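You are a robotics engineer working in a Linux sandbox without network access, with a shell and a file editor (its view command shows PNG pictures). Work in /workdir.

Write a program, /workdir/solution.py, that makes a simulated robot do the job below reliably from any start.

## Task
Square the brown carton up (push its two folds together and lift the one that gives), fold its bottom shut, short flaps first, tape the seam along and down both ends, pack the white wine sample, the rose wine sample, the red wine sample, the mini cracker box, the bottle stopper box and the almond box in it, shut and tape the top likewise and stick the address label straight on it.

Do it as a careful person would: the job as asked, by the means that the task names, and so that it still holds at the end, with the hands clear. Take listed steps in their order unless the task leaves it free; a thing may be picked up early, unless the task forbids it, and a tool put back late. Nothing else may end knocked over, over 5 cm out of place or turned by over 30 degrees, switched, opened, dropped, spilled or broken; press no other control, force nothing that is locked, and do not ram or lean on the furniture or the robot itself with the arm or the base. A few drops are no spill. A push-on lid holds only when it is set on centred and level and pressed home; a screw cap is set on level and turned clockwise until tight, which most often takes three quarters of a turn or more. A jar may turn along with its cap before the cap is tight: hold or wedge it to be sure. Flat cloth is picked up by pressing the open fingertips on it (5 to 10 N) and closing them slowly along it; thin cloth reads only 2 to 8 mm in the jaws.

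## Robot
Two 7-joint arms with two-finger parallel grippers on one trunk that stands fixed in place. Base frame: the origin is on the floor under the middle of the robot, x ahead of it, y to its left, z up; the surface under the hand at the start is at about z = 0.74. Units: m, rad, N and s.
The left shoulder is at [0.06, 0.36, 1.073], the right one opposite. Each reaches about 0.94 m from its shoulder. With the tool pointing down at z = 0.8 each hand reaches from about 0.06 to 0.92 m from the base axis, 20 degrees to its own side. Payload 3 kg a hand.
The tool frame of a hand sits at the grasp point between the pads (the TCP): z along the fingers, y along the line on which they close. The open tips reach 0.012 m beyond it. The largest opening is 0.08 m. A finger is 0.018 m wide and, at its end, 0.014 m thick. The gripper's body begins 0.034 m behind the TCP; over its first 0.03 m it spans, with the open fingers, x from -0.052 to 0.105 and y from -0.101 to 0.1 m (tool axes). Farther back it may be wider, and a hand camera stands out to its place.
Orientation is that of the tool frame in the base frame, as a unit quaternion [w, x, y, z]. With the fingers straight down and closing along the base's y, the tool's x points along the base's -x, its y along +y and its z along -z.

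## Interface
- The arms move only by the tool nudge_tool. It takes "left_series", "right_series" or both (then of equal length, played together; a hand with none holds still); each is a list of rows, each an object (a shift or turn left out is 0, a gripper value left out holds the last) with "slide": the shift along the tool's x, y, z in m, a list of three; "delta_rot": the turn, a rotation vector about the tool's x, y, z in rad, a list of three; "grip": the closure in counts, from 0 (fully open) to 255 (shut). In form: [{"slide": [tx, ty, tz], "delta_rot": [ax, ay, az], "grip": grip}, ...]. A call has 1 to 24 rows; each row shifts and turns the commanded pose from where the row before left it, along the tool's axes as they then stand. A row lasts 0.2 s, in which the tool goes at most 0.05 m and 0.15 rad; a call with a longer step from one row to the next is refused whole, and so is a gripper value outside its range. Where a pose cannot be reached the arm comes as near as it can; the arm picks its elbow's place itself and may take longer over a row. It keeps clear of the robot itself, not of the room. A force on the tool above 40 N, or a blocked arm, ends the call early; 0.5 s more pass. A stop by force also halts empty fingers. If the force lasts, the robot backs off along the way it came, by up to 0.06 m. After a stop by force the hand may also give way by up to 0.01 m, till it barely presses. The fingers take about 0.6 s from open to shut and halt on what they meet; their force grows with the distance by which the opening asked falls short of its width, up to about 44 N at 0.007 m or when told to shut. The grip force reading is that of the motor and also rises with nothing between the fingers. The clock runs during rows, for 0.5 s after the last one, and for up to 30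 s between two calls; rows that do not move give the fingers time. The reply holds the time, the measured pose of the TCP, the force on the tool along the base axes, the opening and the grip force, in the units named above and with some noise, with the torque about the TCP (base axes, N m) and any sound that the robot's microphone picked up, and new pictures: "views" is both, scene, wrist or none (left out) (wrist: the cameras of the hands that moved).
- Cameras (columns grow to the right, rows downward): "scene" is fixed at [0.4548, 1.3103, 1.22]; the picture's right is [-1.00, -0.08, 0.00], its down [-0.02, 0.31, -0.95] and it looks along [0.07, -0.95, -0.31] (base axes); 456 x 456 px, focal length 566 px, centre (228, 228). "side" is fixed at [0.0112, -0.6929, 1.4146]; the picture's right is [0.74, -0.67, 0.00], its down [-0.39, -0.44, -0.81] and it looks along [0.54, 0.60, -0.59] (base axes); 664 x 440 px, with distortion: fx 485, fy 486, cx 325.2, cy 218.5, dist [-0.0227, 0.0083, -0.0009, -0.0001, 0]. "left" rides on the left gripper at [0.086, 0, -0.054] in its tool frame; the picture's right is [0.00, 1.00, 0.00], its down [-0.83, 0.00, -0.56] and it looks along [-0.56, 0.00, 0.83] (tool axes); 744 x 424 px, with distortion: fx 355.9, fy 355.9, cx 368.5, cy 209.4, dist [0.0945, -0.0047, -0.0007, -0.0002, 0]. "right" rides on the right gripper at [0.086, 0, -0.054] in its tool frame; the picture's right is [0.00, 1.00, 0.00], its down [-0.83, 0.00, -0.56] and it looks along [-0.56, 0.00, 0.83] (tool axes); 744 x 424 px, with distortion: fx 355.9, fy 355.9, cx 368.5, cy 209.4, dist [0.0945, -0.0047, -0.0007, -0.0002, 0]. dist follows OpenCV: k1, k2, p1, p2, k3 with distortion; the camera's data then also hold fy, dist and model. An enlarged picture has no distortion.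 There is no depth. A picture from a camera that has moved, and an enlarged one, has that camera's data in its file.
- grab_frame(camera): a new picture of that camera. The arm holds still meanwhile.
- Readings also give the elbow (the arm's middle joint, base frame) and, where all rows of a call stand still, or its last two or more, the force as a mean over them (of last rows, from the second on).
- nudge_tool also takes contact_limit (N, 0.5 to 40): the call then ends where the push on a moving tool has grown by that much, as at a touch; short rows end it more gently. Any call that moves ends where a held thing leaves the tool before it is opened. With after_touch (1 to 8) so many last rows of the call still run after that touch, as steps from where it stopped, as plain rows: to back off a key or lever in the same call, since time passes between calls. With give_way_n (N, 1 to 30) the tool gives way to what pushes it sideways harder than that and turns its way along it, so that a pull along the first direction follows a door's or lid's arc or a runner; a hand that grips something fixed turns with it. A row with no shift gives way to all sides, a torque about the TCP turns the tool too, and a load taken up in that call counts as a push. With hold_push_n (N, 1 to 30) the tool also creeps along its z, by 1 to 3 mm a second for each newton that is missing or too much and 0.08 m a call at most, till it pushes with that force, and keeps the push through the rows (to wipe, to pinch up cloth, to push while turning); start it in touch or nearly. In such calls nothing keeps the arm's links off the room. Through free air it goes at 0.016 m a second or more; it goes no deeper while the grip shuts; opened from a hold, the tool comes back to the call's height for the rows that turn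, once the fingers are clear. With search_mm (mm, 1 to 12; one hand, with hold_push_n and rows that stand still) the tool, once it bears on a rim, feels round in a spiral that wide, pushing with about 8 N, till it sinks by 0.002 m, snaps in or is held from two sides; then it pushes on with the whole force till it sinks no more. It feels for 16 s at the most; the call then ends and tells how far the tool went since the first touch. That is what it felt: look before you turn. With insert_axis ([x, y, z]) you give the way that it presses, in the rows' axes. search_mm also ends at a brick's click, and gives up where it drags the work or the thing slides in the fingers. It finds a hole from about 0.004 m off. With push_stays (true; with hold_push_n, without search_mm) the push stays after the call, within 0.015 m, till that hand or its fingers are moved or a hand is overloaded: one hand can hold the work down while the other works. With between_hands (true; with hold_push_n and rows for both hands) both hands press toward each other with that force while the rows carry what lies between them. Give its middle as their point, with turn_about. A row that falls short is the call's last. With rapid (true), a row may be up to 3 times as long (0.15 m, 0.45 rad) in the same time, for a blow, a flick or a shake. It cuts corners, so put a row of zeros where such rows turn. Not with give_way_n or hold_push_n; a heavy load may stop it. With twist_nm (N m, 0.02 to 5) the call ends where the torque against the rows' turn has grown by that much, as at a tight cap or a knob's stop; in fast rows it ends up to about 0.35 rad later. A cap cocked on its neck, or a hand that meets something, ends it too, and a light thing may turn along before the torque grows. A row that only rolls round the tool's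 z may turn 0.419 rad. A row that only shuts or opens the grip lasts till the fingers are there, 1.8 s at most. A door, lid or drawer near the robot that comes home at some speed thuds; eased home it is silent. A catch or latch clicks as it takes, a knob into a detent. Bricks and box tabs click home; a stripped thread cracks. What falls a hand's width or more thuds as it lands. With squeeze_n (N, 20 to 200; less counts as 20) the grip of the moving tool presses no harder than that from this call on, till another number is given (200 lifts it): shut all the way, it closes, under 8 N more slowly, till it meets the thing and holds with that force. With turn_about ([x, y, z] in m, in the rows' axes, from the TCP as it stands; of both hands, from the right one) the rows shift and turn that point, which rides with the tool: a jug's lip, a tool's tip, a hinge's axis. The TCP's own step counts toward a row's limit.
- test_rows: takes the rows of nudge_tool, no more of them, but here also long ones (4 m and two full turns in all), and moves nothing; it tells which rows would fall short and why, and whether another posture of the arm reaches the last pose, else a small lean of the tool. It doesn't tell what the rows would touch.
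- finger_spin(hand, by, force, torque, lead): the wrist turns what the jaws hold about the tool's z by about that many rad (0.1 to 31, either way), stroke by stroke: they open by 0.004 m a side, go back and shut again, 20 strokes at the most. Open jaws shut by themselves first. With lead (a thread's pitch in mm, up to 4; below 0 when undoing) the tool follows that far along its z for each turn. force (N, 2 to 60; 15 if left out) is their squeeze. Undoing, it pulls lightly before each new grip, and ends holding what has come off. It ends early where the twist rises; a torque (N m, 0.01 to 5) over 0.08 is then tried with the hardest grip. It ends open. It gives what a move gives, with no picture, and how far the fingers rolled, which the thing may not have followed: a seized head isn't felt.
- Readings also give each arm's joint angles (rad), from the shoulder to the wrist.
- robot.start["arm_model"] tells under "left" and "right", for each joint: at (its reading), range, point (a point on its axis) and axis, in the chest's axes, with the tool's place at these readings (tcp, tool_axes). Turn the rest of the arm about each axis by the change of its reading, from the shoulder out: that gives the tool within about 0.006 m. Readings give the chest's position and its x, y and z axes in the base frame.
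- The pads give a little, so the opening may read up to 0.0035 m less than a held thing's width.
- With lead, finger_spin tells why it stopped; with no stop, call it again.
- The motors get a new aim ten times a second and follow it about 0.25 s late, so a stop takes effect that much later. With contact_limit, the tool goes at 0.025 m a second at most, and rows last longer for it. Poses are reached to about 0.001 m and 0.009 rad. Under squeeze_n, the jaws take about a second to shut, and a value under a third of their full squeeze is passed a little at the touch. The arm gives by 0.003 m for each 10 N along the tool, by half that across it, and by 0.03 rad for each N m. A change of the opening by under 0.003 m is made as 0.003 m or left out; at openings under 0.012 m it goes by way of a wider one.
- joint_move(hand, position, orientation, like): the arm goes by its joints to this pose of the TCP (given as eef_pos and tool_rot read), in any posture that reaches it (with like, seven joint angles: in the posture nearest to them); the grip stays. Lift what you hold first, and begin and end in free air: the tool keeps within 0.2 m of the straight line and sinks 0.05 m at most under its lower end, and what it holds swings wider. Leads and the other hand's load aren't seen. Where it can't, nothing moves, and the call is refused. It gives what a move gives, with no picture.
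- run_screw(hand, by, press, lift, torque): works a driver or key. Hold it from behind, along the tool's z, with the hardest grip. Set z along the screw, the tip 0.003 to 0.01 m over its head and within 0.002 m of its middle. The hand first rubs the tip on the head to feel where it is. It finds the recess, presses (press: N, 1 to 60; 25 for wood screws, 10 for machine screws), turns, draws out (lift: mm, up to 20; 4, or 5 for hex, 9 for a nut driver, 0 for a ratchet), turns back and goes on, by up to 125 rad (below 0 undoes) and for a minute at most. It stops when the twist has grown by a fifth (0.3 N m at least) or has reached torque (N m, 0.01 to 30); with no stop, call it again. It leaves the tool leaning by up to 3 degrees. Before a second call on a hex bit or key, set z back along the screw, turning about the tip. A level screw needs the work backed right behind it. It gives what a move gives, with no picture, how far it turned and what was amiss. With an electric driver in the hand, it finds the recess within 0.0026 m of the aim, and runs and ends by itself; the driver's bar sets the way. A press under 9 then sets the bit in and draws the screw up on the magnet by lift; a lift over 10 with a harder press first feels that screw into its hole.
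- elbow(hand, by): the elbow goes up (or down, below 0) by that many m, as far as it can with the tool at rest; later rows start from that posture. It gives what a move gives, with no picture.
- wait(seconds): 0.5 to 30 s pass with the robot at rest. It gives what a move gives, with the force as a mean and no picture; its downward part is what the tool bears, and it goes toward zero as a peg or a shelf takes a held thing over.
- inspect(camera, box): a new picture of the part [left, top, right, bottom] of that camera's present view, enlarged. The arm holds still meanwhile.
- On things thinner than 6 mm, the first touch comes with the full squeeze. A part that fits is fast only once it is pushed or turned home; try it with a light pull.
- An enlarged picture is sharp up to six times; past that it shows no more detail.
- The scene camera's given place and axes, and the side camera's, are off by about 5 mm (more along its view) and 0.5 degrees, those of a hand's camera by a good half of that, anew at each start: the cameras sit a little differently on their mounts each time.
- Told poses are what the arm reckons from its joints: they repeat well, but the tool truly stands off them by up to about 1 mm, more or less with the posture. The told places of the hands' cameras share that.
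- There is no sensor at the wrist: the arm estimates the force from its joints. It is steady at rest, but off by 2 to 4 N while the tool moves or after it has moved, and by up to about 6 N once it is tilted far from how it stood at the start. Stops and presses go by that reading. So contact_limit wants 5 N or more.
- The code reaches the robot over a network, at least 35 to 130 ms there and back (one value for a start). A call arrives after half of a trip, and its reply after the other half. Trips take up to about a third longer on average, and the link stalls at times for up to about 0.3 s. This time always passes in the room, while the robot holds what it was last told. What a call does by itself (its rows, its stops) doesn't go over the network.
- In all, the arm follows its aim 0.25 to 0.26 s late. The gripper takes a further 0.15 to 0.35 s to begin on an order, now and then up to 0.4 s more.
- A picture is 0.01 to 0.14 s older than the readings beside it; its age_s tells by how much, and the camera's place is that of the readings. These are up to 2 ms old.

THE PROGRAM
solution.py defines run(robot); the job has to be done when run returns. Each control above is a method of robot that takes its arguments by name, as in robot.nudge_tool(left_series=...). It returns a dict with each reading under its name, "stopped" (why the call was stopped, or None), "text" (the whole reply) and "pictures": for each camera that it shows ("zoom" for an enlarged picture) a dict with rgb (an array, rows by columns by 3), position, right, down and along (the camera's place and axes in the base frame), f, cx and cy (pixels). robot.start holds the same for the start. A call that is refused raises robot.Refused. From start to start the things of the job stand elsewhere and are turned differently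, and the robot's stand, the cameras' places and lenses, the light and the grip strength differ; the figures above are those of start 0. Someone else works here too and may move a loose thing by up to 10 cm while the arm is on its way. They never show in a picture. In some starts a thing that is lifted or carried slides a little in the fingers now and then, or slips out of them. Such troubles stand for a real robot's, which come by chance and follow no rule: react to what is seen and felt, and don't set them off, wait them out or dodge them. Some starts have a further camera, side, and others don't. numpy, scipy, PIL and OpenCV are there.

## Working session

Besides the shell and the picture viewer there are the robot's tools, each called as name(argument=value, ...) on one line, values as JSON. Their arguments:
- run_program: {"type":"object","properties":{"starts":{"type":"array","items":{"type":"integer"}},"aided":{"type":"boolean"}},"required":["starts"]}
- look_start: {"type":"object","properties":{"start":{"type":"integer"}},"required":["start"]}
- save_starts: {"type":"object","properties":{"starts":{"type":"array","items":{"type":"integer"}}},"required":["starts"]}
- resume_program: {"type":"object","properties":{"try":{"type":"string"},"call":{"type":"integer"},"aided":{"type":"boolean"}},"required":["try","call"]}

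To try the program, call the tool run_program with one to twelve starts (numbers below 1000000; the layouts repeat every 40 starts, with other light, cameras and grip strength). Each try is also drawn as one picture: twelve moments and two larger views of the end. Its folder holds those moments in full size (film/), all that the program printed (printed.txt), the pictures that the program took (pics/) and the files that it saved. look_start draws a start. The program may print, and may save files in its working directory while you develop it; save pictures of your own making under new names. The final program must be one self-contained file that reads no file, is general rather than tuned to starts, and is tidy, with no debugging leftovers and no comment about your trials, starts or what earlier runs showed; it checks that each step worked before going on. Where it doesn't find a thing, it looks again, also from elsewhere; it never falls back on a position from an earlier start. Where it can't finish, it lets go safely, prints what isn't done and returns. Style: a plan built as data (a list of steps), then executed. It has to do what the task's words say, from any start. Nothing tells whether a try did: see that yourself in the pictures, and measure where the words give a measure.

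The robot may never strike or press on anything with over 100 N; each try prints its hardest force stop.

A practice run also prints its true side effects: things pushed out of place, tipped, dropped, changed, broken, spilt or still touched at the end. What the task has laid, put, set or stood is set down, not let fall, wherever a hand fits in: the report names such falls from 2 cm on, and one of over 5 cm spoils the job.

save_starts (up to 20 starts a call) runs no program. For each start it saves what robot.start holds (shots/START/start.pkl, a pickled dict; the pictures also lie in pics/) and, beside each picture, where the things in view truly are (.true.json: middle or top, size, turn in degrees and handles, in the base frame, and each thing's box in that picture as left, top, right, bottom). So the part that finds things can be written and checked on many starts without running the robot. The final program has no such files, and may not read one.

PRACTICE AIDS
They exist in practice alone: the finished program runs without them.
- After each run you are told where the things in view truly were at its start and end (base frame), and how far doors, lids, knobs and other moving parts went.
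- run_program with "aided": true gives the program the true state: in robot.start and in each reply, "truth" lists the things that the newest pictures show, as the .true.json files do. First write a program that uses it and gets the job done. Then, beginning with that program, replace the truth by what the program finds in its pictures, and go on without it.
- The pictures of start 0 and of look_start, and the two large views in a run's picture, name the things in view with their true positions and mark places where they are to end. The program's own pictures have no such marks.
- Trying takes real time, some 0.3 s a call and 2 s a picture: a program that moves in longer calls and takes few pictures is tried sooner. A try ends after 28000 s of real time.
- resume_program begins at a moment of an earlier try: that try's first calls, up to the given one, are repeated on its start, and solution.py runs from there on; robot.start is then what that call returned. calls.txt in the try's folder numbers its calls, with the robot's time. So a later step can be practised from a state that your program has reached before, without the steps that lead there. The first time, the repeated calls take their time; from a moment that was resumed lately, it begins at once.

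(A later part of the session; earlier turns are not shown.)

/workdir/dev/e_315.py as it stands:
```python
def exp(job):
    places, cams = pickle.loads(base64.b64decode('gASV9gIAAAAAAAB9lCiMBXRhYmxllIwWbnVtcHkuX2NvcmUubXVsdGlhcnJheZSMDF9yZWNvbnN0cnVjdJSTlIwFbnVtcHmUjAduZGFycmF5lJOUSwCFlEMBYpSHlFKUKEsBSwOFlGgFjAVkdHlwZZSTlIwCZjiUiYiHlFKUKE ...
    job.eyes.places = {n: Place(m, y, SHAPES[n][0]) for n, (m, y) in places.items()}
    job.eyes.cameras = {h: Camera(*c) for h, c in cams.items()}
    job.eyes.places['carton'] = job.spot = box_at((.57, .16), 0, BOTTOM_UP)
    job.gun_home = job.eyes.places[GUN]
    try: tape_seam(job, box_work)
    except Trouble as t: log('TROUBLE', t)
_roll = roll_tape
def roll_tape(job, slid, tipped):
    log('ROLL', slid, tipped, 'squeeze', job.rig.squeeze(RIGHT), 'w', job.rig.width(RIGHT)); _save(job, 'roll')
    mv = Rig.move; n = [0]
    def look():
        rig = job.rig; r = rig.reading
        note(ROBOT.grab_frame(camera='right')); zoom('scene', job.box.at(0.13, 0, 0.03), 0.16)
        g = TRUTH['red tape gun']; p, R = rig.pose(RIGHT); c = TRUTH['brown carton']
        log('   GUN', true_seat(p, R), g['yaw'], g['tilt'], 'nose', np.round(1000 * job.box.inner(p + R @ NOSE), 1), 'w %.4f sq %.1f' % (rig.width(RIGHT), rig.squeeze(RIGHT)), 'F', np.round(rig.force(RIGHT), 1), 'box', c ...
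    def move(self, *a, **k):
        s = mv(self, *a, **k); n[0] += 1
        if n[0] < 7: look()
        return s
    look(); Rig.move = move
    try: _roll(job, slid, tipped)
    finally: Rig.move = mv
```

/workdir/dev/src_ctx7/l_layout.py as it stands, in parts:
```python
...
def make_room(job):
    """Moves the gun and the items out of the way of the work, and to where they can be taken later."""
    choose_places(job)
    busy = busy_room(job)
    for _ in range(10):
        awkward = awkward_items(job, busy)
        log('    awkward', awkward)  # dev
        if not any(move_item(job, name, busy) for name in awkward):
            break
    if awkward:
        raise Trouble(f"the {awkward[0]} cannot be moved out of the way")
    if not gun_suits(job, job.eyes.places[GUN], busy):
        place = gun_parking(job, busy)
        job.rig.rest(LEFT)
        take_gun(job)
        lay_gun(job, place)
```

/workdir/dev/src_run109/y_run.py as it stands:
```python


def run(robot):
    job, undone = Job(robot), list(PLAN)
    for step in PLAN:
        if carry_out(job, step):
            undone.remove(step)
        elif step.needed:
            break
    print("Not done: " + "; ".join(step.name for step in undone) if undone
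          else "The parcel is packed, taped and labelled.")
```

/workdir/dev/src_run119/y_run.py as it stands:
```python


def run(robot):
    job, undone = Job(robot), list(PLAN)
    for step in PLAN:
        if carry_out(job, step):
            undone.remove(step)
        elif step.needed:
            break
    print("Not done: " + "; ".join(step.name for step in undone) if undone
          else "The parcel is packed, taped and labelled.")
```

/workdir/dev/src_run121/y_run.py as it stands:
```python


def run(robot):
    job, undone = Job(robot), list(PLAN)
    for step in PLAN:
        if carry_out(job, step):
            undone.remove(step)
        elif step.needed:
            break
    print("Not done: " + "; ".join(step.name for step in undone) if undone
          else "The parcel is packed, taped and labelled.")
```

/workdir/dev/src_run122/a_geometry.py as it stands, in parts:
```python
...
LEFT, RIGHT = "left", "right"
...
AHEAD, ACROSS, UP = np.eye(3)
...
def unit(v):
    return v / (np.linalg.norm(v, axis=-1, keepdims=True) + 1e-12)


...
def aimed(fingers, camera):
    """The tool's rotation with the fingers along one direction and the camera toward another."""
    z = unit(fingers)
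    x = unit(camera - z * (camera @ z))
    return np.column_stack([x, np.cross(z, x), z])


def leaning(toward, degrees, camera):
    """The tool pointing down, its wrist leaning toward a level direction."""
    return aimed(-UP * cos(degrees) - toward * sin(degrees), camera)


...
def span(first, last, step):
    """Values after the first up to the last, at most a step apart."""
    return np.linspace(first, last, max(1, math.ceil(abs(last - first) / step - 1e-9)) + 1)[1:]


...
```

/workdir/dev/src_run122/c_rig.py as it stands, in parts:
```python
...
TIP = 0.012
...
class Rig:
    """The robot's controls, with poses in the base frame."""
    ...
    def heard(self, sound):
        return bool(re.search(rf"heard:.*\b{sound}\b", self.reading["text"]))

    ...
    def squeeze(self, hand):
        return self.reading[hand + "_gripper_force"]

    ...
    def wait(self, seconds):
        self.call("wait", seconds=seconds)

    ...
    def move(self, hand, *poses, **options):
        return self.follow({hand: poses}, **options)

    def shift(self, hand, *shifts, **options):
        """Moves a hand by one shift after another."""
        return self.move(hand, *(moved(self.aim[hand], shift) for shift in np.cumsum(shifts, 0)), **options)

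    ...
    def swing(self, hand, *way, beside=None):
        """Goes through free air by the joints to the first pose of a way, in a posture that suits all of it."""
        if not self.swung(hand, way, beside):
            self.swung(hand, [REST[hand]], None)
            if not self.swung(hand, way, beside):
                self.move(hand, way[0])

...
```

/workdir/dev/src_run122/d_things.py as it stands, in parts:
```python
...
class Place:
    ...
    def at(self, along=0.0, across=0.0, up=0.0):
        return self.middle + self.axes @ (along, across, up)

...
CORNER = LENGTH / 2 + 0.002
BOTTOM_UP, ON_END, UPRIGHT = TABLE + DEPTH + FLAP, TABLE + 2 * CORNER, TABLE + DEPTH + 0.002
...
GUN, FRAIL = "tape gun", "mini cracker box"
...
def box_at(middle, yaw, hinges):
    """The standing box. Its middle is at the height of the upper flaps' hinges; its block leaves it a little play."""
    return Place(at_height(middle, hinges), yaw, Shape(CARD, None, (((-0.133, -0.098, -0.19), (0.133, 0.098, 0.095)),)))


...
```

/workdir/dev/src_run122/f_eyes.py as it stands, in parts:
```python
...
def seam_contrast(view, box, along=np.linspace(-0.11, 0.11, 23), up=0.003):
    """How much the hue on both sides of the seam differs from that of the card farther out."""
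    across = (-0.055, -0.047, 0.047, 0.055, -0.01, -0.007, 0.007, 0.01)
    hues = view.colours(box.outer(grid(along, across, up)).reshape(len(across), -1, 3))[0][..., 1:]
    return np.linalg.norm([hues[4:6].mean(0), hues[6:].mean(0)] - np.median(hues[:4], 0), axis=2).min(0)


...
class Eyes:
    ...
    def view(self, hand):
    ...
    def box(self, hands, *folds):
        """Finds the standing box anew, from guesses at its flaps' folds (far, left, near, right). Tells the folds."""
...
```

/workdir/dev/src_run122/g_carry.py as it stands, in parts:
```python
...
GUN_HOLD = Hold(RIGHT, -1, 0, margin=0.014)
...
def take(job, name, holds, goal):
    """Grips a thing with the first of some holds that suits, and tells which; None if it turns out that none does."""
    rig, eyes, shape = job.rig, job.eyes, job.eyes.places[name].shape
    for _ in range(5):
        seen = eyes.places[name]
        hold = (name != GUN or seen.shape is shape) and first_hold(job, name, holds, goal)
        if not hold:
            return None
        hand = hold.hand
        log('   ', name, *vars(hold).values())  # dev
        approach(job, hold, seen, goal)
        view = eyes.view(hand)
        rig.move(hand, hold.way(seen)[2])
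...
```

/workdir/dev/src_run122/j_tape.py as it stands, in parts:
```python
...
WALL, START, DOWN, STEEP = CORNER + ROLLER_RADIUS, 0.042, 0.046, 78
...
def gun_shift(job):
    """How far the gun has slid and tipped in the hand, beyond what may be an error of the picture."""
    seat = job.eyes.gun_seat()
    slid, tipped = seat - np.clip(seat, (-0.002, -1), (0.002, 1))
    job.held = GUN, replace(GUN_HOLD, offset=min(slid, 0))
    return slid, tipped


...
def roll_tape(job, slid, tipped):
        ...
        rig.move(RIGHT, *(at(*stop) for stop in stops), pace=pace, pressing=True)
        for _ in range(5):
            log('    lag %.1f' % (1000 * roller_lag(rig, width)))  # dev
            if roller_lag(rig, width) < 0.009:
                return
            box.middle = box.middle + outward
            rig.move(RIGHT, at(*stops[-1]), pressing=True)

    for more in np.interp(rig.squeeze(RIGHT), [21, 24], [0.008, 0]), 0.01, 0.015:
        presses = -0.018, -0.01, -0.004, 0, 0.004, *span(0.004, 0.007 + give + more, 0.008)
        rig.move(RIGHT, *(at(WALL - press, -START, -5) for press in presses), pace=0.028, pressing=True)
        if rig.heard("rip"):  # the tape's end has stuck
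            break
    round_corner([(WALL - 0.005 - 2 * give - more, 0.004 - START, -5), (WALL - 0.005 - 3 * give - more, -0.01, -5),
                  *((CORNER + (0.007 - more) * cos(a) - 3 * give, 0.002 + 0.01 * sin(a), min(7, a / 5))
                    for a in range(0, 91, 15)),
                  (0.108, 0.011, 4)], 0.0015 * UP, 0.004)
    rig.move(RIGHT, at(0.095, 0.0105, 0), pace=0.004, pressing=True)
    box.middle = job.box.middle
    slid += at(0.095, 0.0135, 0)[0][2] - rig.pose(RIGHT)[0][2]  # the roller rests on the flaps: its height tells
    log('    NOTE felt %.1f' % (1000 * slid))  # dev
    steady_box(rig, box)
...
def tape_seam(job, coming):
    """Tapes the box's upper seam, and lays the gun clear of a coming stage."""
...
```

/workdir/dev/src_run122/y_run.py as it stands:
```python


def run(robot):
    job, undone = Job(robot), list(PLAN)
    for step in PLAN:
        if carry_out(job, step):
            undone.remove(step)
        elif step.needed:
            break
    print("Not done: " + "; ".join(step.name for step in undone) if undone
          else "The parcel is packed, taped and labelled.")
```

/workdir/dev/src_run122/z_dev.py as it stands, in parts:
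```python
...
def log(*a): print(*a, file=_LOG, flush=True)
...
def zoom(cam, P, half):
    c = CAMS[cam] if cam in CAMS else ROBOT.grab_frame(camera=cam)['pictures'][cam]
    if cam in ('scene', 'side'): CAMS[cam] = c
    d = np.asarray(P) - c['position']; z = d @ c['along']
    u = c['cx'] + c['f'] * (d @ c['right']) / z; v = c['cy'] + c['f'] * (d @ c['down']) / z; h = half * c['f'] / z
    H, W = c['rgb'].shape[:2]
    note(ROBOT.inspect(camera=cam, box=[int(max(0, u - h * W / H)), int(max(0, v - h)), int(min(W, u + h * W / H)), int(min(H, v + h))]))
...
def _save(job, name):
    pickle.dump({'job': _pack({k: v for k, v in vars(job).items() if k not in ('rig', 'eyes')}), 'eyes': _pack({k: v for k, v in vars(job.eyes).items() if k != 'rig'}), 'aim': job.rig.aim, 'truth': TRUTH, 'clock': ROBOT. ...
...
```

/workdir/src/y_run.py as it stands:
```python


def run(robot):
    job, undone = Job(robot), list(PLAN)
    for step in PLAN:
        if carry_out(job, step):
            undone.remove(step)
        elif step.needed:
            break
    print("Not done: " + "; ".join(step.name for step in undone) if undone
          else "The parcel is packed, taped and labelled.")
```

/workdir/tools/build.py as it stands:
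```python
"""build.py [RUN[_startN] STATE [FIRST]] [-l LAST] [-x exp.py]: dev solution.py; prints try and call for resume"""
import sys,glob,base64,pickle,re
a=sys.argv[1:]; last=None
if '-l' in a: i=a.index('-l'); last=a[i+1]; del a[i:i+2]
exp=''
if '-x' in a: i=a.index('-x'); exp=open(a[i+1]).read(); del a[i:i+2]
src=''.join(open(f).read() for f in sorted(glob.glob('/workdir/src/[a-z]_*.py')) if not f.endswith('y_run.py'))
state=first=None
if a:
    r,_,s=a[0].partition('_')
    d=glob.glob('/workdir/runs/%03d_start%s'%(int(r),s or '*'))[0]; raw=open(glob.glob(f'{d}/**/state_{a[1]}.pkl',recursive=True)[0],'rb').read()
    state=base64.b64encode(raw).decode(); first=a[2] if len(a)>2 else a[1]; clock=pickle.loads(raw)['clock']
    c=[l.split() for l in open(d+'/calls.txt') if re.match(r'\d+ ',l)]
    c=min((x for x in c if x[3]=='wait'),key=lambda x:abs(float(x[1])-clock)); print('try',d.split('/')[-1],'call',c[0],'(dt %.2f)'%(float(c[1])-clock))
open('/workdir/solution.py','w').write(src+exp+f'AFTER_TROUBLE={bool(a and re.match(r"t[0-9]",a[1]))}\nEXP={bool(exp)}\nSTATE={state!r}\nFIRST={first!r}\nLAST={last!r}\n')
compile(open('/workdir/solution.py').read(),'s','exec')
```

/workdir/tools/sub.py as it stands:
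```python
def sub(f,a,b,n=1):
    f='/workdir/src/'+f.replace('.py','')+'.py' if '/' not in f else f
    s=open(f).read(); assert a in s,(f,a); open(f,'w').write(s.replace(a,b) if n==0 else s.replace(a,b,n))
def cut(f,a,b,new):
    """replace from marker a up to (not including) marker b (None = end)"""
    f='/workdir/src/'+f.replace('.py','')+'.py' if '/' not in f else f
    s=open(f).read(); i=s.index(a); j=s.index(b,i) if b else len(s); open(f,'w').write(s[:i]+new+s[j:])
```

View /workdir/view/a.png

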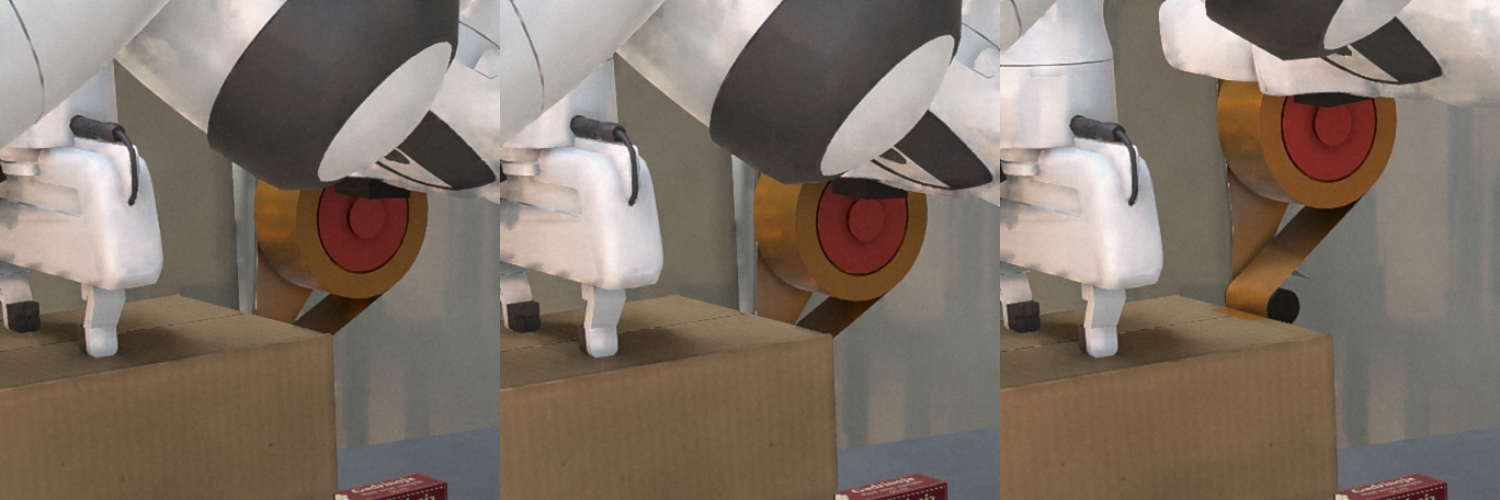

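```bash
cd /workdir; python3 - <<'E'
s=open('dev/e_315.py').read()
s=s.replace("""    try: tape_seam(job, box_work)
""","""    box = job.eyes.places['carton'] = box_at((.548, .147), -6, BOTTOM_UP); job.held = GUN, GUN_HOLD
    job.rig.aim[LEFT] = box.at(-0.02, 0, TIP - 0.004), aimed(-UP, -box.along)
    job.rig.wait(0.5)
    try:
        roll_tape(job, *gun_shift(job)); gun_shift(job)
        job.rig.shift(LEFT, 0.02 * UP + 0.01 * job.box.across, 0.12 * UP + 0.15 * job.box.across)
        outward = unit(box.along + 0.4 * box.across)
        job.rig.swing(LEFT, (box.at(0.14, 0.09, 0.1), leaning(outward, 10, outward))); view = job.eyes.view(LEFT)
        log('    tape', np.round(seam_contrast(view, box)[::2] * 100).astype(int), np.round(100 * seam_contrast(view, box, CORNER, 0.003 - np.arange(0.01, 0.08, 0.005))).astype(int))
""").replace("n[0] < 7","n[0] < 5").replace(" _save(job, 'roll')","")
open('dev/e_315b.py','w').write(s)
E
python3 tools/build.py -x dev/e_315b.py; sed -n '/    def series(/,/^    def /p;/    def call(/,/^    def /p' src/c_rig.py
```

```text
    def call(self, control, **arguments):
        self.reading = getattr(self.robot, control)(**arguments)
        if self.reading["stopped"]:
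            self.aim = {hand: self.pose(hand) for hand in HANDS}
        return self.reading["stopped"]

    def wait(self, seconds):
    def series(self, hand, poses):
        rows = []
        for p, rotation in poses:
            p0, rotation0 = self.aim[hand]
            rows.append({"slide": (rotation0.T @ (p - p0)).tolist(),
                         "delta_rot": to_rotvec(rotation0.T @ rotation).tolist()})
            self.aim[hand] = p, rotation
        return rows

    def move(self, hand, *poses, **options):
```

resume_program(try="122_start315", call=247, aided=true)

```text
start 315: the program ran to its end; ended at 557 s after 43 calls; force stops 0; side effects: parcel gun is still touched; picture: runs/124_start315/film.png
truly, at the start (base frame, m): brown carton middle [0.572, -0.045, 0.742], turned -87.0 degrees; white wine sample middle [0.621, 0.193, 0.758], turned 141.0 degrees; brown carton inside top [0.528, -0.048, 0.828], turned -87.0 degrees; rose wine sample middle [0.402, 0.02, 0.758], turned 82.0 degrees; red wine sample middle [0.873, 0.085, 0.758], turned 31.0 degrees; mini cracker box middle [0.592, 0.314, 0.757], turned 75.0 degrees; bottle stopper box middle [0.813, -0.053, 0.756], turned -151.0 degrees; almond box middle [0.746, 0.098, 0.755], turned 10.0 degrees; address label middle [0.482, -0.664, 0.815], turned -127.0 degrees; brown carton right bottom flap middle [0.494, -0.255, 0.745], turned to -0.0 degrees (shut 90.0, open 0.0); brown carton back bottom flap middle [0.489, -0.22, 0.752], turned to 0.0 degrees (shut 90.0, open 0.0); brown carton right wall middle [0.584, -0.25, 0.745], turned to 2.0 degrees (shut 90.0, open 0.0); brown carton back wall middle [0.582, -0.215, 0.752], turned to 178.0 degrees (shut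 90.0, open 0.0); red tape gun middle [0.505, -0.472, 0.769], turned -17.0 degrees; brown carton back top flap middle [0.676, -0.209, 0.752], turned to 0.0 degrees (shut 90.0, open 0.0); brown carton front bottom flap middle [0.479, -0.05, 0.742], turned to 0.0 degrees (shut 90.0, open 0.0)
truly, at the end (base frame, m): brown carton middle [0.54, 0.243, 0.876], turned 171.0 degrees; white wine sample middle [0.717, 0.275, 0.758], turned 180.0 degrees; brown carton inside top [0.527, 0.158, 0.921], turned 171.0 degrees; rose wine sample middle [0.49, 0.324, 0.758], turned 90.0 degrees; red wine sample middle [0.819, 0.2, 0.758], turned 0.0 degrees; mini cracker box middle [0.592, 0.314, 0.757], turned 75.0 degrees; bottle stopper box middle [0.769, 0.028, 0.756], turned -151.0 degrees; almond box middle [0.792, 0.124, 0.755], turned 0.0 degrees; address label middle [0.482, -0.664, 0.815], turned -127.0 degrees; red tape gun middle [0.535, -0.007, 0.957], turned -7.0 degrees; brown carton back bottom flap middle [0.516, 0.101, 0.959], turned to 42.5 degrees (shut 90.0, open 0.0); brown carton back wall middle [0.511, 0.072, 0.876], turned to 90.9 degrees (shut 90.0, open 0.0); brown carton left bottom flap middle [0.603, 0.146, 0.925], turned to 88.1 degrees (shut 90.0, open 0.0); brown carton front bottom flap middle [0.535, 0.209, 0.953], turned to 53.0 degrees (shut 90.0, open 0.0); brown carton left wall middle [0.646, 0.139, 0.876], turned to 89.1 degrees (shut 90.0, open 0.0); brown carton right bottom flap middle [0.448, 0.169, 0.925], turned to 87.6 degrees (shut 90.0, open 0.0)
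truly, parts that move: brown carton right bottom flap turns from 90 (shut) to 0 (open) degrees: -0 at the start, -0 to 90 on the way, 87.6 at the end; brown carton back bottom flap turns from 90 (shut) to 0 (open) degrees: 0 at the start, 0 to 90.3 on the way, 42.5 at the end; brown carton right wall turns from 90 (shut) to 0 (open) degrees: 2 at the start, 2 to 89.9 on the way, 89.1 at the end; brown carton back wall turns from 90 (shut) to 0 (open) degrees: 178 at the start, 90.1 to 178 on the way, 90.9 at the end; brown carton back top flap turns from 90 (shut) to 0 (open) degrees: 0 at the start, 0 to 0.3 on the way, 0.3 at the end; brown carton front bottom flap turns from 90 (shut) to 0 (open) degrees: 0 at the start, 0 to 90.3 on the way, 53 at the end; brown carton left bottom flap turns from 90 (shut) to 0 (open) degrees: 87.5 at the start, 87.5 to 90 on the way, 88.1 at the end; brown carton left wall turns from 90 (shut) to 0 (open) degrees: 89.7 at the start, 88.9 to 89.9 on the way, 89.1 at the end
```

```bash
cd /workdir; cat > tools/rl.sh <<'E'
f=$(find runs/$1_start* -name log.txt); grep -v "^.[0-9.]* l " $f | grep -v "^\.[0-9]" | cut -c1-170
E
sh tools/rl.sh 124; python3 - <<'E'
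import cv2,numpy as np,glob
ims=[cv2.imread(n) for n in sorted(glob.glob('/workdir/runs/124_start315/pics/*zoom.png'))[1:]]
cv2.imwrite('/workdir/view/a.png',np.hstack([cv2.resize(i,(400,400)) for i in ims]))
E
```

```text
    handle -1.0 [-6.2 -0.8  0.7 -0.5  0.3] 0.85 [-0. -0. -0.]
ROLL 0.0 0.0 squeeze 19.8 w 0.022
   GUN [-0. -0. -0.] -98.0 89 nose [159.2 -14.4 -86.7] w 0.0220 sq 19.8 F [ 2.7 -1.5 -4.1] box [0.558, 0.232, 0.876] 173.0 90 []
 501.9 r [0.711 0.115 1.06 ] e [ 1 -1  1] 0.03 F [ 6 -1 -5] w0.023  
   GUN [-1.  2. -1.] -65.0 88 nose [121.9  -1.2 -41.9] w 0.0232 sq 20.1 F [ 5.7 -1.1 -4.7] box [0.558, 0.232, 0.876] 173.0 90 []
 504.2 r [0.709 0.116 1.059] e [ 1 -1  1] 0.02 F [ 6 -2 -4] w0.024  
   GUN [-2.  3. -0.] -59.0 88 nose [119.8  -0.9 -42.3] w 0.0236 sq 19.8 F [ 6.5 -2.3 -3.8] box [0.558, 0.232, 0.876] 173.0 90 []
 506.7 r [0.704 0.116 1.06 ] e [ 1 -1  2] 0.02 F [ 6 -2 -4] w0.024  
   GUN [-4.  4. -1.] -47.0 87 nose [115.   -1.2 -41.4] w 0.0242 sq 20.2 F [ 5.7 -1.8 -4.1] box [0.558, 0.232, 0.876] 173.0 90 []
 513.6 r [0.674 0.12  1.121] e [0 1 4] 0.02 F [ 4 -1  1] w0.024   heard: rip
   GUN [-6.  4. -1.] -21.0 87 nose [112.2   0.7  14.5] w 0.0236 sq 19.8 F [ 4.1 -0.8  0.7] box [0.558, 0.232, 0.876] 173.0 90 ['heard: rip']
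    lag 15.9
    lag 16.9
    lag 15.6
    lag 14.6
    lag 12.7
 518.3 r [0.674 0.12  1.127] e [1 0 5] 0.03 F [7 0 3] w0.025  
    NOTE felt -9.1
    lag 12.0
    lag 12.1
    lag 11.7
    lag 11.8
    lag 11.5
 542.4 r [0.231 0.167 0.959] e [-1  0  2] 0.03 F [1 1 3] w0.027  
    NOTE wall 46 w1.0
 547.2 r [0.323 0.158 1.056] e [-1  1  4] 0.03 F [-1  1  5] w0.032  
 548.4 r [0.341 0.155 1.065] e [-1  1  5] 0.03 F [1 0 6] w0.033  
    handle 8.0 [-14.5  -0.7   2.2  -2.8   0.1] 0.82 [-17.  -1.   5.]
    tape [ 2  1  1 12  1  1  0  0  1  2  2  1] [22 23 23 22 21 21 22 19 19 19 19 20 19 19 21]
```

View /workdir/view/a.png

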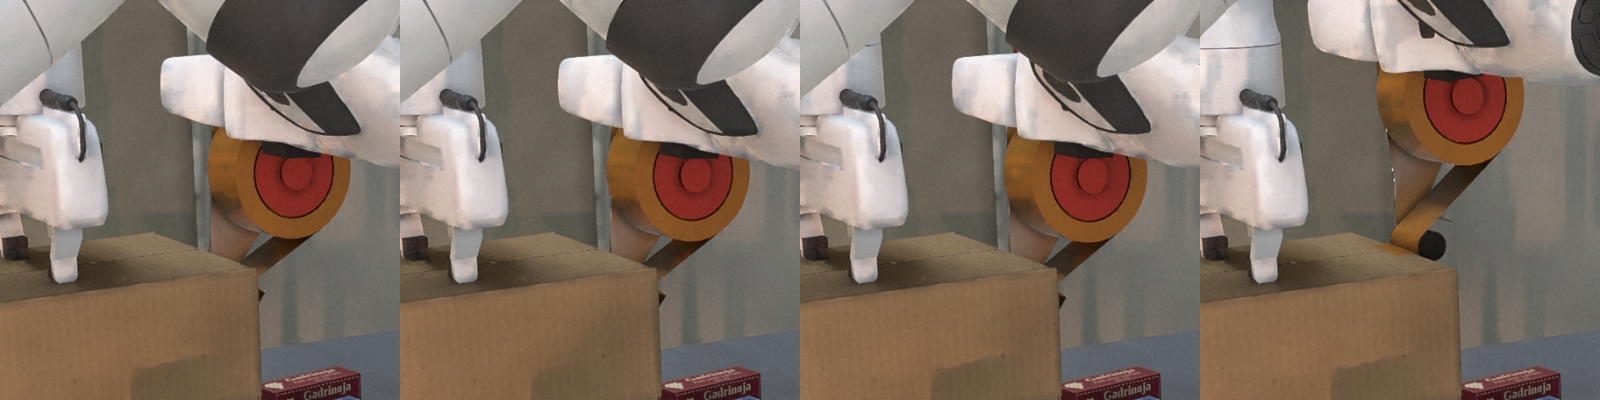

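```bash
cd /workdir; cat > /tmp/e.py <<'E'
exec(open('tools/sub.py').read())
sub('j_tape','''    for more in np.interp(rig.squeeze(RIGHT), [21, 24], [0.008, 0]), 0.01, 0.015:
        presses = -0.018, -0.01, -0.004, 0, 0.004, *span(0.004, 0.007 + give + more, 0.008)
        rig.move(RIGHT, *(at(WALL - press, -START, -5) for press in presses), pace=0.028, pressing=True)
        if rig.heard("rip"):  # the tape's end has stuck
            break
''','''    more = np.interp(rig.squeeze(RIGHT), [21, 24], [0.008, 0])
    presses = -0.018, -0.01, -0.004, 0, 0.004, *span(0.004, 0.007 + give + more, 0.008)
    rig.move(RIGHT, *(at(WALL - press, -START, -5) for press in presses), pace=0.028, pressing=True)
    for wound in 3, 6, 9, 12:  # the hand turns on the handle, which presses the roller harder, till the tape takes
        if rig.heard("rip"):
            break
        rig.move(RIGHT, at(WALL - presses[-1] - 0.003 * wound, -START, -5 - wound), pace=0.028, pressing=True)
''')
sub('j_tape','''        for _ in range(5):
            log('    lag''','''        for _ in range(10):
            log('    lag''')
E
python3 /tmp/e.py; sed -i 's/n\[0\] < 5/n[0] < 7/; s/; zoom(.scene., job.box.at(0.13, 0, 0.03), 0.16)//' dev/e_315b.py; python3 tools/build.py -x dev/e_315b.py
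```

```text
(no output)
```

resume_program(try="122_start315", call=247, aided=true)

```text
start 315: the program ran to its end; ended at 547 s after 30 calls; force stops 0; side effects: parcel gun is still touched; picture: runs/125_start315/film.png
truly, at the start (base frame, m): brown carton middle [0.572, -0.045, 0.742], turned -87.0 degrees; white wine sample middle [0.621, 0.193, 0.758], turned 141.0 degrees; brown carton inside top [0.528, -0.048, 0.828], turned -87.0 degrees; rose wine sample middle [0.402, 0.02, 0.758], turned 82.0 degrees; red wine sample middle [0.873, 0.085, 0.758], turned 31.0 degrees; mini cracker box middle [0.592, 0.314, 0.757], turned 75.0 degrees; bottle stopper box middle [0.813, -0.053, 0.756], turned -151.0 degrees; almond box middle [0.746, 0.098, 0.755], turned 10.0 degrees; address label middle [0.482, -0.664, 0.815], turned -127.0 degrees; brown carton right bottom flap middle [0.494, -0.255, 0.745], turned to -0.0 degrees (shut 90.0, open 0.0); brown carton back bottom flap middle [0.489, -0.22, 0.752], turned to 0.0 degrees (shut 90.0, open 0.0); brown carton right wall middle [0.584, -0.25, 0.745], turned to 2.0 degrees (shut 90.0, open 0.0); brown carton back wall middle [0.582, -0.215, 0.752], turned to 178.0 degrees (shut 90.0, open 0.0); red tape gun middle [0.505, -0.472, 0.769], turned -17.0 degrees; brown carton back top flap middle [0.676, -0.209, 0.752], turned to 0.0 degrees (shut 90.0, open 0.0); brown carton front bottom flap middle [0.479, -0.05, 0.742], turned to 0.0 degrees (shut 90.0, open 0.0)
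truly, at the end (base frame, m): brown carton middle [0.558, 0.233, 0.876], turned 174.0 degrees; white wine sample middle [0.717, 0.275, 0.758], turned 180.0 degrees; brown carton inside top [0.549, 0.147, 0.921], turned 174.0 degrees; rose wine sample middle [0.49, 0.324, 0.758], turned 90.0 degrees; red wine sample middle [0.819, 0.2, 0.758], turned 0.0 degrees; mini cracker box middle [0.592, 0.314, 0.757], turned 75.0 degrees; bottle stopper box middle [0.769, 0.028, 0.756], turned -151.0 degrees; almond box middle [0.792, 0.124, 0.755], turned 0.0 degrees; address label middle [0.482, -0.664, 0.815], turned -127.0 degrees; red tape gun middle [0.531, -0.012, 0.968], turned -12.0 degrees; brown carton left bottom flap middle [0.627, 0.138, 0.923], turned to 90.0 degrees (shut 90.0, open 0.0); brown carton back bottom flap middle [0.544, 0.104, 0.927], turned to 90.2 degrees (shut 90.0, open 0.0); brown carton back wall middle [0.539, 0.061, 0.876], turned to 90.1 degrees (shut 90.0, open 0.0); brown carton left wall middle [0.67, 0.133, 0.876], turned to 89.9 degrees (shut 90.0, open 0.0); brown carton front bottom flap middle [0.554, 0.191, 0.927], turned to 90.3 degrees (shut 90.0, open 0.0); brown carton right bottom flap middle [0.47, 0.156, 0.923], turned to 90.0 degrees (shut 90.0, open 0.0)
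truly, parts that move: brown carton right bottom flap turns from 90 (shut) to 0 (open) degrees: -0 at the start, -0 to 90 on the way, 90 at the end; brown carton back bottom flap turns from 90 (shut) to 0 (open) degrees: 0 at the start, 0 to 90.3 on the way, 90.2 at the end; brown carton right wall turns from 90 (shut) to 0 (open) degrees: 2 at the start, 2 to 89.9 on the way, 89.9 at the end; brown carton back wall turns from 90 (shut) to 0 (open) degrees: 178 at the start, 90.1 to 178 on the way, 90.1 at the end; brown carton back top flap turns from 90 (shut) to 0 (open) degrees: 0 at the start, 0 to 0 on the way, 0 at the end; brown carton front bottom flap turns from 90 (shut) to 0 (open) degrees: 0 at the start, 0 to 90.3 on the way, 90.3 at the end; brown carton left bottom flap turns from 90 (shut) to 0 (open) degrees: 89.8 at the start, 89.8 to 90 on the way, 90 at the end; brown carton front top flap turns from 90 (shut) to 0 (open) degrees: 1.1 at the start, 1.1 to 1.5 on the way, 1.5 at the end
```

```bash
cd /workdir; sh tools/rl.sh 125
```

```text
    handle -1.0 [-5.7 -1.   0.5 -0.6  0.5] 0.88 [-0. -0. -0.]
ROLL 0.0 0.0 squeeze 19.8 w 0.022
   GUN [-0. -0. -0.] -98.0 89 nose [159.2 -14.4 -86.7] w 0.0220 sq 19.8 F [ 2.7 -1.5 -4.1] box [0.558, 0.232, 0.876] 173.0 90 []
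 501.8 r [0.711 0.115 1.059] e [ 1 -1  1] 0.02 F [ 6 -1 -3] w0.023   heard: rip
   GUN [ 0.  3. -1.] -66.0 88 nose [121.5  -0.7 -42.1] w 0.0232 sq 20.1 F [ 5.9 -0.9 -3.2] box [0.558, 0.232, 0.876] 173.0 90 ['heard: rip']
 508.6 r [0.674 0.12  1.12 ] e [0 0 3] 0.02 F [ 5 -1  1] w0.023   heard: rip
   GUN [-1.  2. -0.] -16.0 88 nose [112.6  -0.2  13.4] w 0.0232 sq 19.7 F [ 5.1 -0.6  0.7] box [0.558, 0.232, 0.876] 173.0 90 ['heard: rip']
    lag 12.4
   GUN [-2.  3. -0.] -16.0 88 nose [111.5   0.3  14.8] w 0.0232 sq 19.9 F [ 4.8 -1.  -1.4] box [0.558, 0.232, 0.876] 173.0 90 []
    lag 11.4
   GUN [-1.  3. -0.] -17.0 88 nose [109.8   0.8  16.4] w 0.0232 sq 19.8 F [ 4.9 -0.7 -1.2] box [0.558, 0.232, 0.876] 173.0 90 []
    lag 10.3
   GUN [-1.  1. -1.] -17.0 88 nose [108.5   1.6  17.5] w 0.0232 sq 20.3 F [ 3.3 -1.  -2.1] box [0.558, 0.232, 0.876] 173.0 90 []
    lag 9.8
   GUN [-4. -1. -1.] -31.0 88 nose [106.5   1.   18. ] w 0.0220 sq 19.6 F [ 0.6 -0.3 -4.1] box [0.558, 0.232, 0.876] 173.0 90 []
    lag 2.0
 512.8 r [0.673 0.12  1.122] e [-1  1  1] 0.00 F [ 1  2 -3] w0.022   heard: rip
    NOTE felt -4.4
 525.8 r [0.311 0.159 1.084] e [-1  1  1] 0.01 F [1 1 0] w0.022   heard: rip, rip, rip, rip
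 530.1 r [0.244 0.166 0.993] e [-2  1  1] 0.01 F [-1  2 -2] w0.022   heard: rip
    lag 3.0
 533.1 r [0.248 0.166 0.957] e [-2  1  0] 0.01 F [-4  2 -2] w0.023   heard: rip, rip
    NOTE wall 8 w1.0
 537.9 r [0.341 0.155 1.05 ] e [-1  1  2] 0.01 F [-2  2 -3] w0.023   heard: snap
    handle 8.0 [-9.7 -0.6  1.  -1.6  0.4] 0.84 [-5. -0. -1.]
    tape [25 20 21 23 24 26 29 31 33 30 28 19] [25 21 21 24 25 24 22 22 21 19 18 16  4  2  0]
```

```bash
cd /workdir; ls -t runs | head -3; sed -n '/^def roll_tape/,/steady_box/p' src/j_tape.py; cut -c1-160 dev/e_315b.py
```

```text
125_start315
124_start315
123_start315
def roll_tape(job, slid, tipped):
    """Rolls the tape up the far end, along the seam and down the near end, and cuts it there."""
    rig, box, width = job.rig, replace(job.box), job.rig.width(RIGHT)
    give = np.interp(rig.squeeze(RIGHT), [24, 36], [0.003, 0])  # a weak grip yields, so the hand presses farther

    def at(along, up, lean):
        p, rotation = roller_pose(box, along, up, lean)
        return p - slid * rotation[:, 0], rotation @ turn(ACROSS, -tipped)

    def round_corner(stops, outward, pace):
        """Eases off while the roller is caught, and takes the box to reach that much farther."""
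        rig.move(RIGHT, *(at(*stop) for stop in stops), pace=pace, pressing=True)
        for _ in range(10):
            log('    lag %.1f' % (1000 * roller_lag(rig, width)))  # dev
            if roller_lag(rig, width) < 0.009:
                return
            box.middle = box.middle + outward
            rig.move(RIGHT, at(*stops[-1]), pressing=True)

    more = np.interp(rig.squeeze(RIGHT), [21, 24], [0.008, 0])
    presses = -0.018, -0.01, -0.004, 0, 0.004, *span(0.004, 0.007 + give + more, 0.008)
    rig.move(RIGHT, *(at(WALL - press, -START, -5) for press in presses), pace=0.028, pressing=True)
    for wound in 3, 6, 9, 12:  # the hand turns on the handle, which presses the roller harder, till the tape takes
        if rig.heard("rip"):
            break
        rig.move(RIGHT, at(WALL - presses[-1] - 0.003 * wound, -START, -5 - wound), pace=0.028, pressing=True)
    round_corner([(WALL - 0.005 - 2 * give - more, 0.004 - START, -5), (WALL - 0.005 - 3 * give - more, -0.01, -5),
                  *((CORNER + (0.007 - more) * cos(a) - 3 * give, 0.002 + 0.01 * sin(a), min(7, a / 5))
                    for a in range(0, 91, 15)),
                  (0.108, 0.011, 4)], 0.0015 * UP, 0.004)
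    rig.move(RIGHT, at(0.095, 0.0105, 0), pace=0.004, pressing=True)
    box.middle = job.box.middle
    slid += at(0.095, 0.0135, 0)[0][2] - rig.pose(RIGHT)[0][2]  # the roller rests on the flaps: its height tells
    log('    NOTE felt %.1f' % (1000 * slid))  # dev
    steady_box(rig, box)

def exp(job):
    places, cams = pickle.loads(base64.b64decode('gASV9gIAAAAAAAB9lCiMBXRhYmxllIwWbnVtcHkuX2NvcmUubXVsdGlhcnJheZSMDF9yZWNvbnN0cnVjdJSTlIwFbnVtcHmUjAduZGFycmF5lJ
    job.eyes.places = {n: Place(m, y, SHAPES[n][0]) for n, (m, y) in places.items()}
    job.eyes.cameras = {h: Camera(*c) for h, c in cams.items()}
    job.eyes.places['carton'] = job.spot = box_at((.57, .16), 0, BOTTOM_UP)
    job.gun_home = job.eyes.places[GUN]
    box = job.eyes.places['carton'] = box_at((.548, .147), -6, BOTTOM_UP); job.held = GUN, GUN_HOLD
    job.rig.aim[LEFT] = box.at(-0.02, 0, TIP - 0.004), aimed(-UP, -box.along)
    job.rig.wait(0.5)
    try:
        roll_tape(job, *gun_shift(job)); gun_shift(job)
        job.rig.shift(LEFT, 0.02 * UP + 0.01 * job.box.across, 0.12 * UP + 0.15 * job.box.across)
        outward = unit(box.along + 0.4 * box.across)
        job.rig.swing(LEFT, (box.at(0.14, 0.09, 0.1), leaning(outward, 10, outward))); view = job.eyes.view(LEFT)
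        log('    tape', np.round(seam_contrast(view, box)[::2] * 100).astype(int), np.round(100 * seam_contrast(view, box, CORNER, 0.003 - np.arange(0.01, 0.08,
    except Trouble as t: log('TROUBLE', t)
_roll = roll_tape
def roll_tape(job, slid, tipped):
    log('ROLL', slid, tipped, 'squeeze', job.rig.squeeze(RIGHT), 'w', job.rig.width(RIGHT));
    mv = Rig.move; n = [0]
    def look():
        rig = job.rig; r = rig.reading
        note(ROBOT.grab_frame(camera='right'))
        g = TRUTH['red tape gun']; p, R = rig.pose(RIGHT); c = TRUTH['brown carton']
        log('   GUN', true_seat(p, R), g['yaw'], g['tilt'], 'nose', np.round(1000 * job.box.inner(p + R @ NOSE), 1), 'w %.4f sq %.1f' % (rig.width(RIGHT), rig.s
    def move(self, *a, **k):
        s = mv(self, *a, **k); n[0] += 1
        if n[0] < 7: look()
        return s
    look(); Rig.move = move
    try: _roll(job, slid, tipped)
    finally: Rig.move = mv
```

```bash
cd /workdir; cp dev/e_315b.py dev/e_315c.py; cat >> dev/e_315c.py <<'E'
_heard = Rig.heard
Rig.heard = lambda self, sound: sound != 'rip' and _heard(self, sound)
E
python3 tools/build.py -x dev/e_315c.py; sed -n 626,652p runs/122_start315/calls.txt | tr '\n' ';'
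```

```text
626 1220.1 s joint_move;627 1221.8 s nudge_tool;628 1224.4 s nudge_tool;629 1229.8 s nudge_tool;630 1233.7 s nudge_tool;631 1236.7 s elbow;632 1236.7 s grab_frame;633 1240.1 s nudge_tool;634 1240.1 s grab_frame;635 1242.5 s nudge_tool;636 1245.3 s nudge_tool;637 1248.2 s nudge_tool;638 1248.3 s grab_frame;639 1250.3 s nudge_tool;640 1255.6 s nudge_tool;641 1257.0 s nudge_tool;642 1257.7 s nudge_tool;643 1258.6 s nudge_tool;644 1259.3 s nudge_tool;645 1260.1 s nudge_tool;646 1260.9 s nudge_tool;647 1261.6 s nudge_tool;648 1263.0 s nudge_tool;649 1264.1 s nudge_tool;650 1267.5 s nudge_tool;651 1269.6 s nudge_tool;652 1274.6 s nudge_tool;
```

resume_program(try="122_start315", call=247, aided=true)

```text
start 315: the program ran to its end; ended at 552 s after 37 calls; force stops 0; side effects: parcel gun is still touched; picture: runs/126_start315/film.png
truly, at the start (base frame, m): brown carton middle [0.572, -0.045, 0.742], turned -87.0 degrees; white wine sample middle [0.621, 0.193, 0.758], turned 141.0 degrees; brown carton inside top [0.528, -0.048, 0.828], turned -87.0 degrees; rose wine sample middle [0.402, 0.02, 0.758], turned 82.0 degrees; red wine sample middle [0.873, 0.085, 0.758], turned 31.0 degrees; mini cracker box middle [0.592, 0.314, 0.757], turned 75.0 degrees; bottle stopper box middle [0.813, -0.053, 0.756], turned -151.0 degrees; almond box middle [0.746, 0.098, 0.755], turned 10.0 degrees; address label middle [0.482, -0.664, 0.815], turned -127.0 degrees; brown carton right bottom flap middle [0.494, -0.255, 0.745], turned to -0.0 degrees (shut 90.0, open 0.0); brown carton back bottom flap middle [0.489, -0.22, 0.752], turned to 0.0 degrees (shut 90.0, open 0.0); brown carton right wall middle [0.584, -0.25, 0.745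], turned to 2.0 degrees (shut 90.0, open 0.0); brown carton back wall middle [0.582, -0.215, 0.752], turned to 178.0 degrees (shut 90.0, open 0.0); red tape gun middle [0.505, -0.472, 0.769], turned -17.0 degrees; brown carton back top flap middle [0.676, -0.209, 0.752], turned to 0.0 degrees (shut 90.0, open 0.0); brown carton front bottom flap middle [0.479, -0.05, 0.742], turned to 0.0 degrees (shut 90.0, open 0.0)
truly, at the end (base frame, m): brown carton middle [0.558, 0.233, 0.876], turned 174.0 degrees; white wine sample middle [0.717, 0.275, 0.758], turned 180.0 degrees; brown carton inside top [0.548, 0.147, 0.921], turned 174.0 degrees; rose wine sample middle [0.49, 0.324, 0.758], turned 90.0 degrees; red wine sample middle [0.819, 0.2, 0.758], turned 0.0 degrees; mini cracker box middle [0.592, 0.314, 0.757], turned 75.0 degrees; bottle stopper box middle [0.769, 0.028, 0.756], turned -151.0 degrees; almond box middle [0.792, 0.124, 0.755], turned 0.0 degrees; address label middle [0.482, -0.664, 0.815], turned -127.0 degrees; red tape gun middle [0.533, -0.013, 0.963], turned -15.0 degrees; brown carton left bottom flap middle [0.627, 0.138, 0.923], turned to 90.0 degrees (shut 90.0, open 0.0); brown carton back bottom flap middle [0.543, 0.103, 0.927], turned to 89.8 degrees (shut 90.0, open 0.0); brown carton back wall middle [0.539, 0.06, 0.876], turned to 90.1 degrees (shut 90.0, open 0.0); brown carton left wall middle [0.669, 0.133, 0.876], turned to 89.9 degrees (shut 90.0, open 0.0); brown carton front bottom flap middle [0.553, 0.19, 0.927], turned to 90.3 degrees (shut 90.0, open 0.0); brown carton right bottom flap middle [0.47, 0.156, 0.923], turned to 90.0 degrees (shut 90.0, open 0.0)
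truly, parts that move: brown carton right bottom flap turns from 90 (shut) to 0 (open) degrees: -0 at the start, -0 to 90 on the way, 90 at the end; brown carton back bottom flap turns from 90 (shut) to 0 (open) degrees: 0 at the start, 0 to 90.3 on the way, 89.8 at the end; brown carton right wall turns from 90 (shut) to 0 (open) degrees: 2 at the start, 2 to 89.9 on the way, 89.9 at the end; brown carton back wall turns from 90 (shut) to 0 (open) degrees: 178 at the start, 90.1 to 178 on the way, 90.1 at the end; brown carton back top flap turns from 90 (shut) to 0 (open) degrees: 0 at the start, 0 to 0 on the way, 0 at the end; brown carton front bottom flap turns from 90 (shut) to 0 (open) degrees: 0 at the start, 0 to 90.3 on the way, 90.3 at the end; brown carton left bottom flap turns from 90 (shut) to 0 (open) degrees: 89.8 at the start, 89.8 to 90 on the way, 90 at the end; brown carton front top flap turns from 90 (shut) to 0 (open) degrees: 1.1 at the start, 1.1 to 1.6 on the way, 1.6 at the end
```

```bash
cd /workdir; sh tools/rl.sh 126
```

```text
    handle -1.0 [-5.7 -1.   0.5 -0.6  0.5] 0.88 [-0. -0. -0.]
ROLL 0.0 0.0 squeeze 19.8 w 0.022
   GUN [-0. -0. -0.] -98.0 89 nose [159.2 -14.4 -86.7] w 0.0220 sq 19.8 F [ 2.7 -1.5 -4.1] box [0.558, 0.232, 0.876] 173.0 90 []
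   GUN [-1.  3. -0.] -63.0 88 nose [122.   -0.4 -41.7] w 0.0232 sq 20.1 F [ 5.7 -0.8 -3.2] box [0.558, 0.232, 0.876] 173.0 90 []
 502.6 r [0.711 0.116 1.058] e [1 0 2] 0.02 F [ 6 -2 -3] w0.025   heard: rip
   GUN [-0.  5. -0.] -68.0 88 nose [113.   -0.5 -41.6] w 0.0245 sq 19.8 F [ 5.8 -1.5 -2.8] box [0.558, 0.232, 0.876] 173.0 90 ['heard: rip']
 503.6 r [0.711 0.115 1.054] e [ 1 -1  1] 0.02 F [ 6 -2 -4] w0.026  
   GUN [ 1.  7. -1.] -71.0 88 nose [103.   -0.8 -42. ] w 0.0257 sq 20.2 F [ 5.6 -2.3 -3.6] box [0.558, 0.232, 0.876] 173.0 90 []
 504.5 r [0.712 0.115 1.05 ] e [ 2 -1  2] 0.03 F [ 6 -1 -4] w0.027  
   GUN [ 1.  8. -1.] -78.0 88 nose [ 96.2  -1.2 -42.5] w 0.0267 sq 20.2 F [ 6.5 -1.2 -3.7] box [0.558, 0.232, 0.876] 173.0 90 []
 505.3 r [0.71  0.115 1.046] e [ 1 -1  1] 0.03 F [ 6 -1 -5] w0.028  
   GUN [ 2. 10. -1.] -72.0 87 nose [ 86.7  -0.4 -43.4] w 0.0282 sq 19.9 F [ 5.7 -0.9 -5. ] box [0.558, 0.232, 0.876] 173.0 90 []
 512.7 r [0.675 0.12  1.12 ] e [1 0 3] 0.03 F [5 0 0] w0.024   heard: snap, rip
   GUN [-5.  3. -1.] -21.0 87 nose [113.3   0.2  13.5] w 0.0236 sq 20.1 F [5.4 0.1 0.2] box [0.558, 0.232, 0.876] 173.0 90 ['heard: snap, rip']
    lag 16.2
    lag 14.7
    lag 13.1
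    lag 11.9
    lag 12.4
    lag 9.4
    lag 9.3
    lag 2.1
 518.8 r [0.673 0.121 1.127] e [-1  1  2] 0.00 F [2 0 2] w0.022   heard: rip
    NOTE felt -9.8
 531.6 r [0.307 0.159 1.087] e [-1  1  1] 0.01 F [ 1  1 -2] w0.022   heard: rip, rip, rip, rip
 536.0 r [0.239 0.166 0.994] e [-2  1  2] 0.01 F [-1  0 -4] w0.022   heard: rip
    lag 3.0
 539.0 r [0.242 0.166 0.958] e [-3  1  1] 0.01 F [-3  2 -2] w0.023   heard: rip, rip
    NOTE wall 6 w1.0
 543.7 r [0.337 0.156 1.054] e [-2  1  2] 0.00 F [-1  0 -5] w0.023   heard: snap
    handle 8.0 [ 6.  -0.5  1.  -2.9  0.4] 0.62 [-11.  -0.  -1.]
    tape [23 20 19 20 21 23 28 30 30 29 28 19] [ 2  1  1  1  0  0  1  3 18 18 17 18  3  2  3]
```

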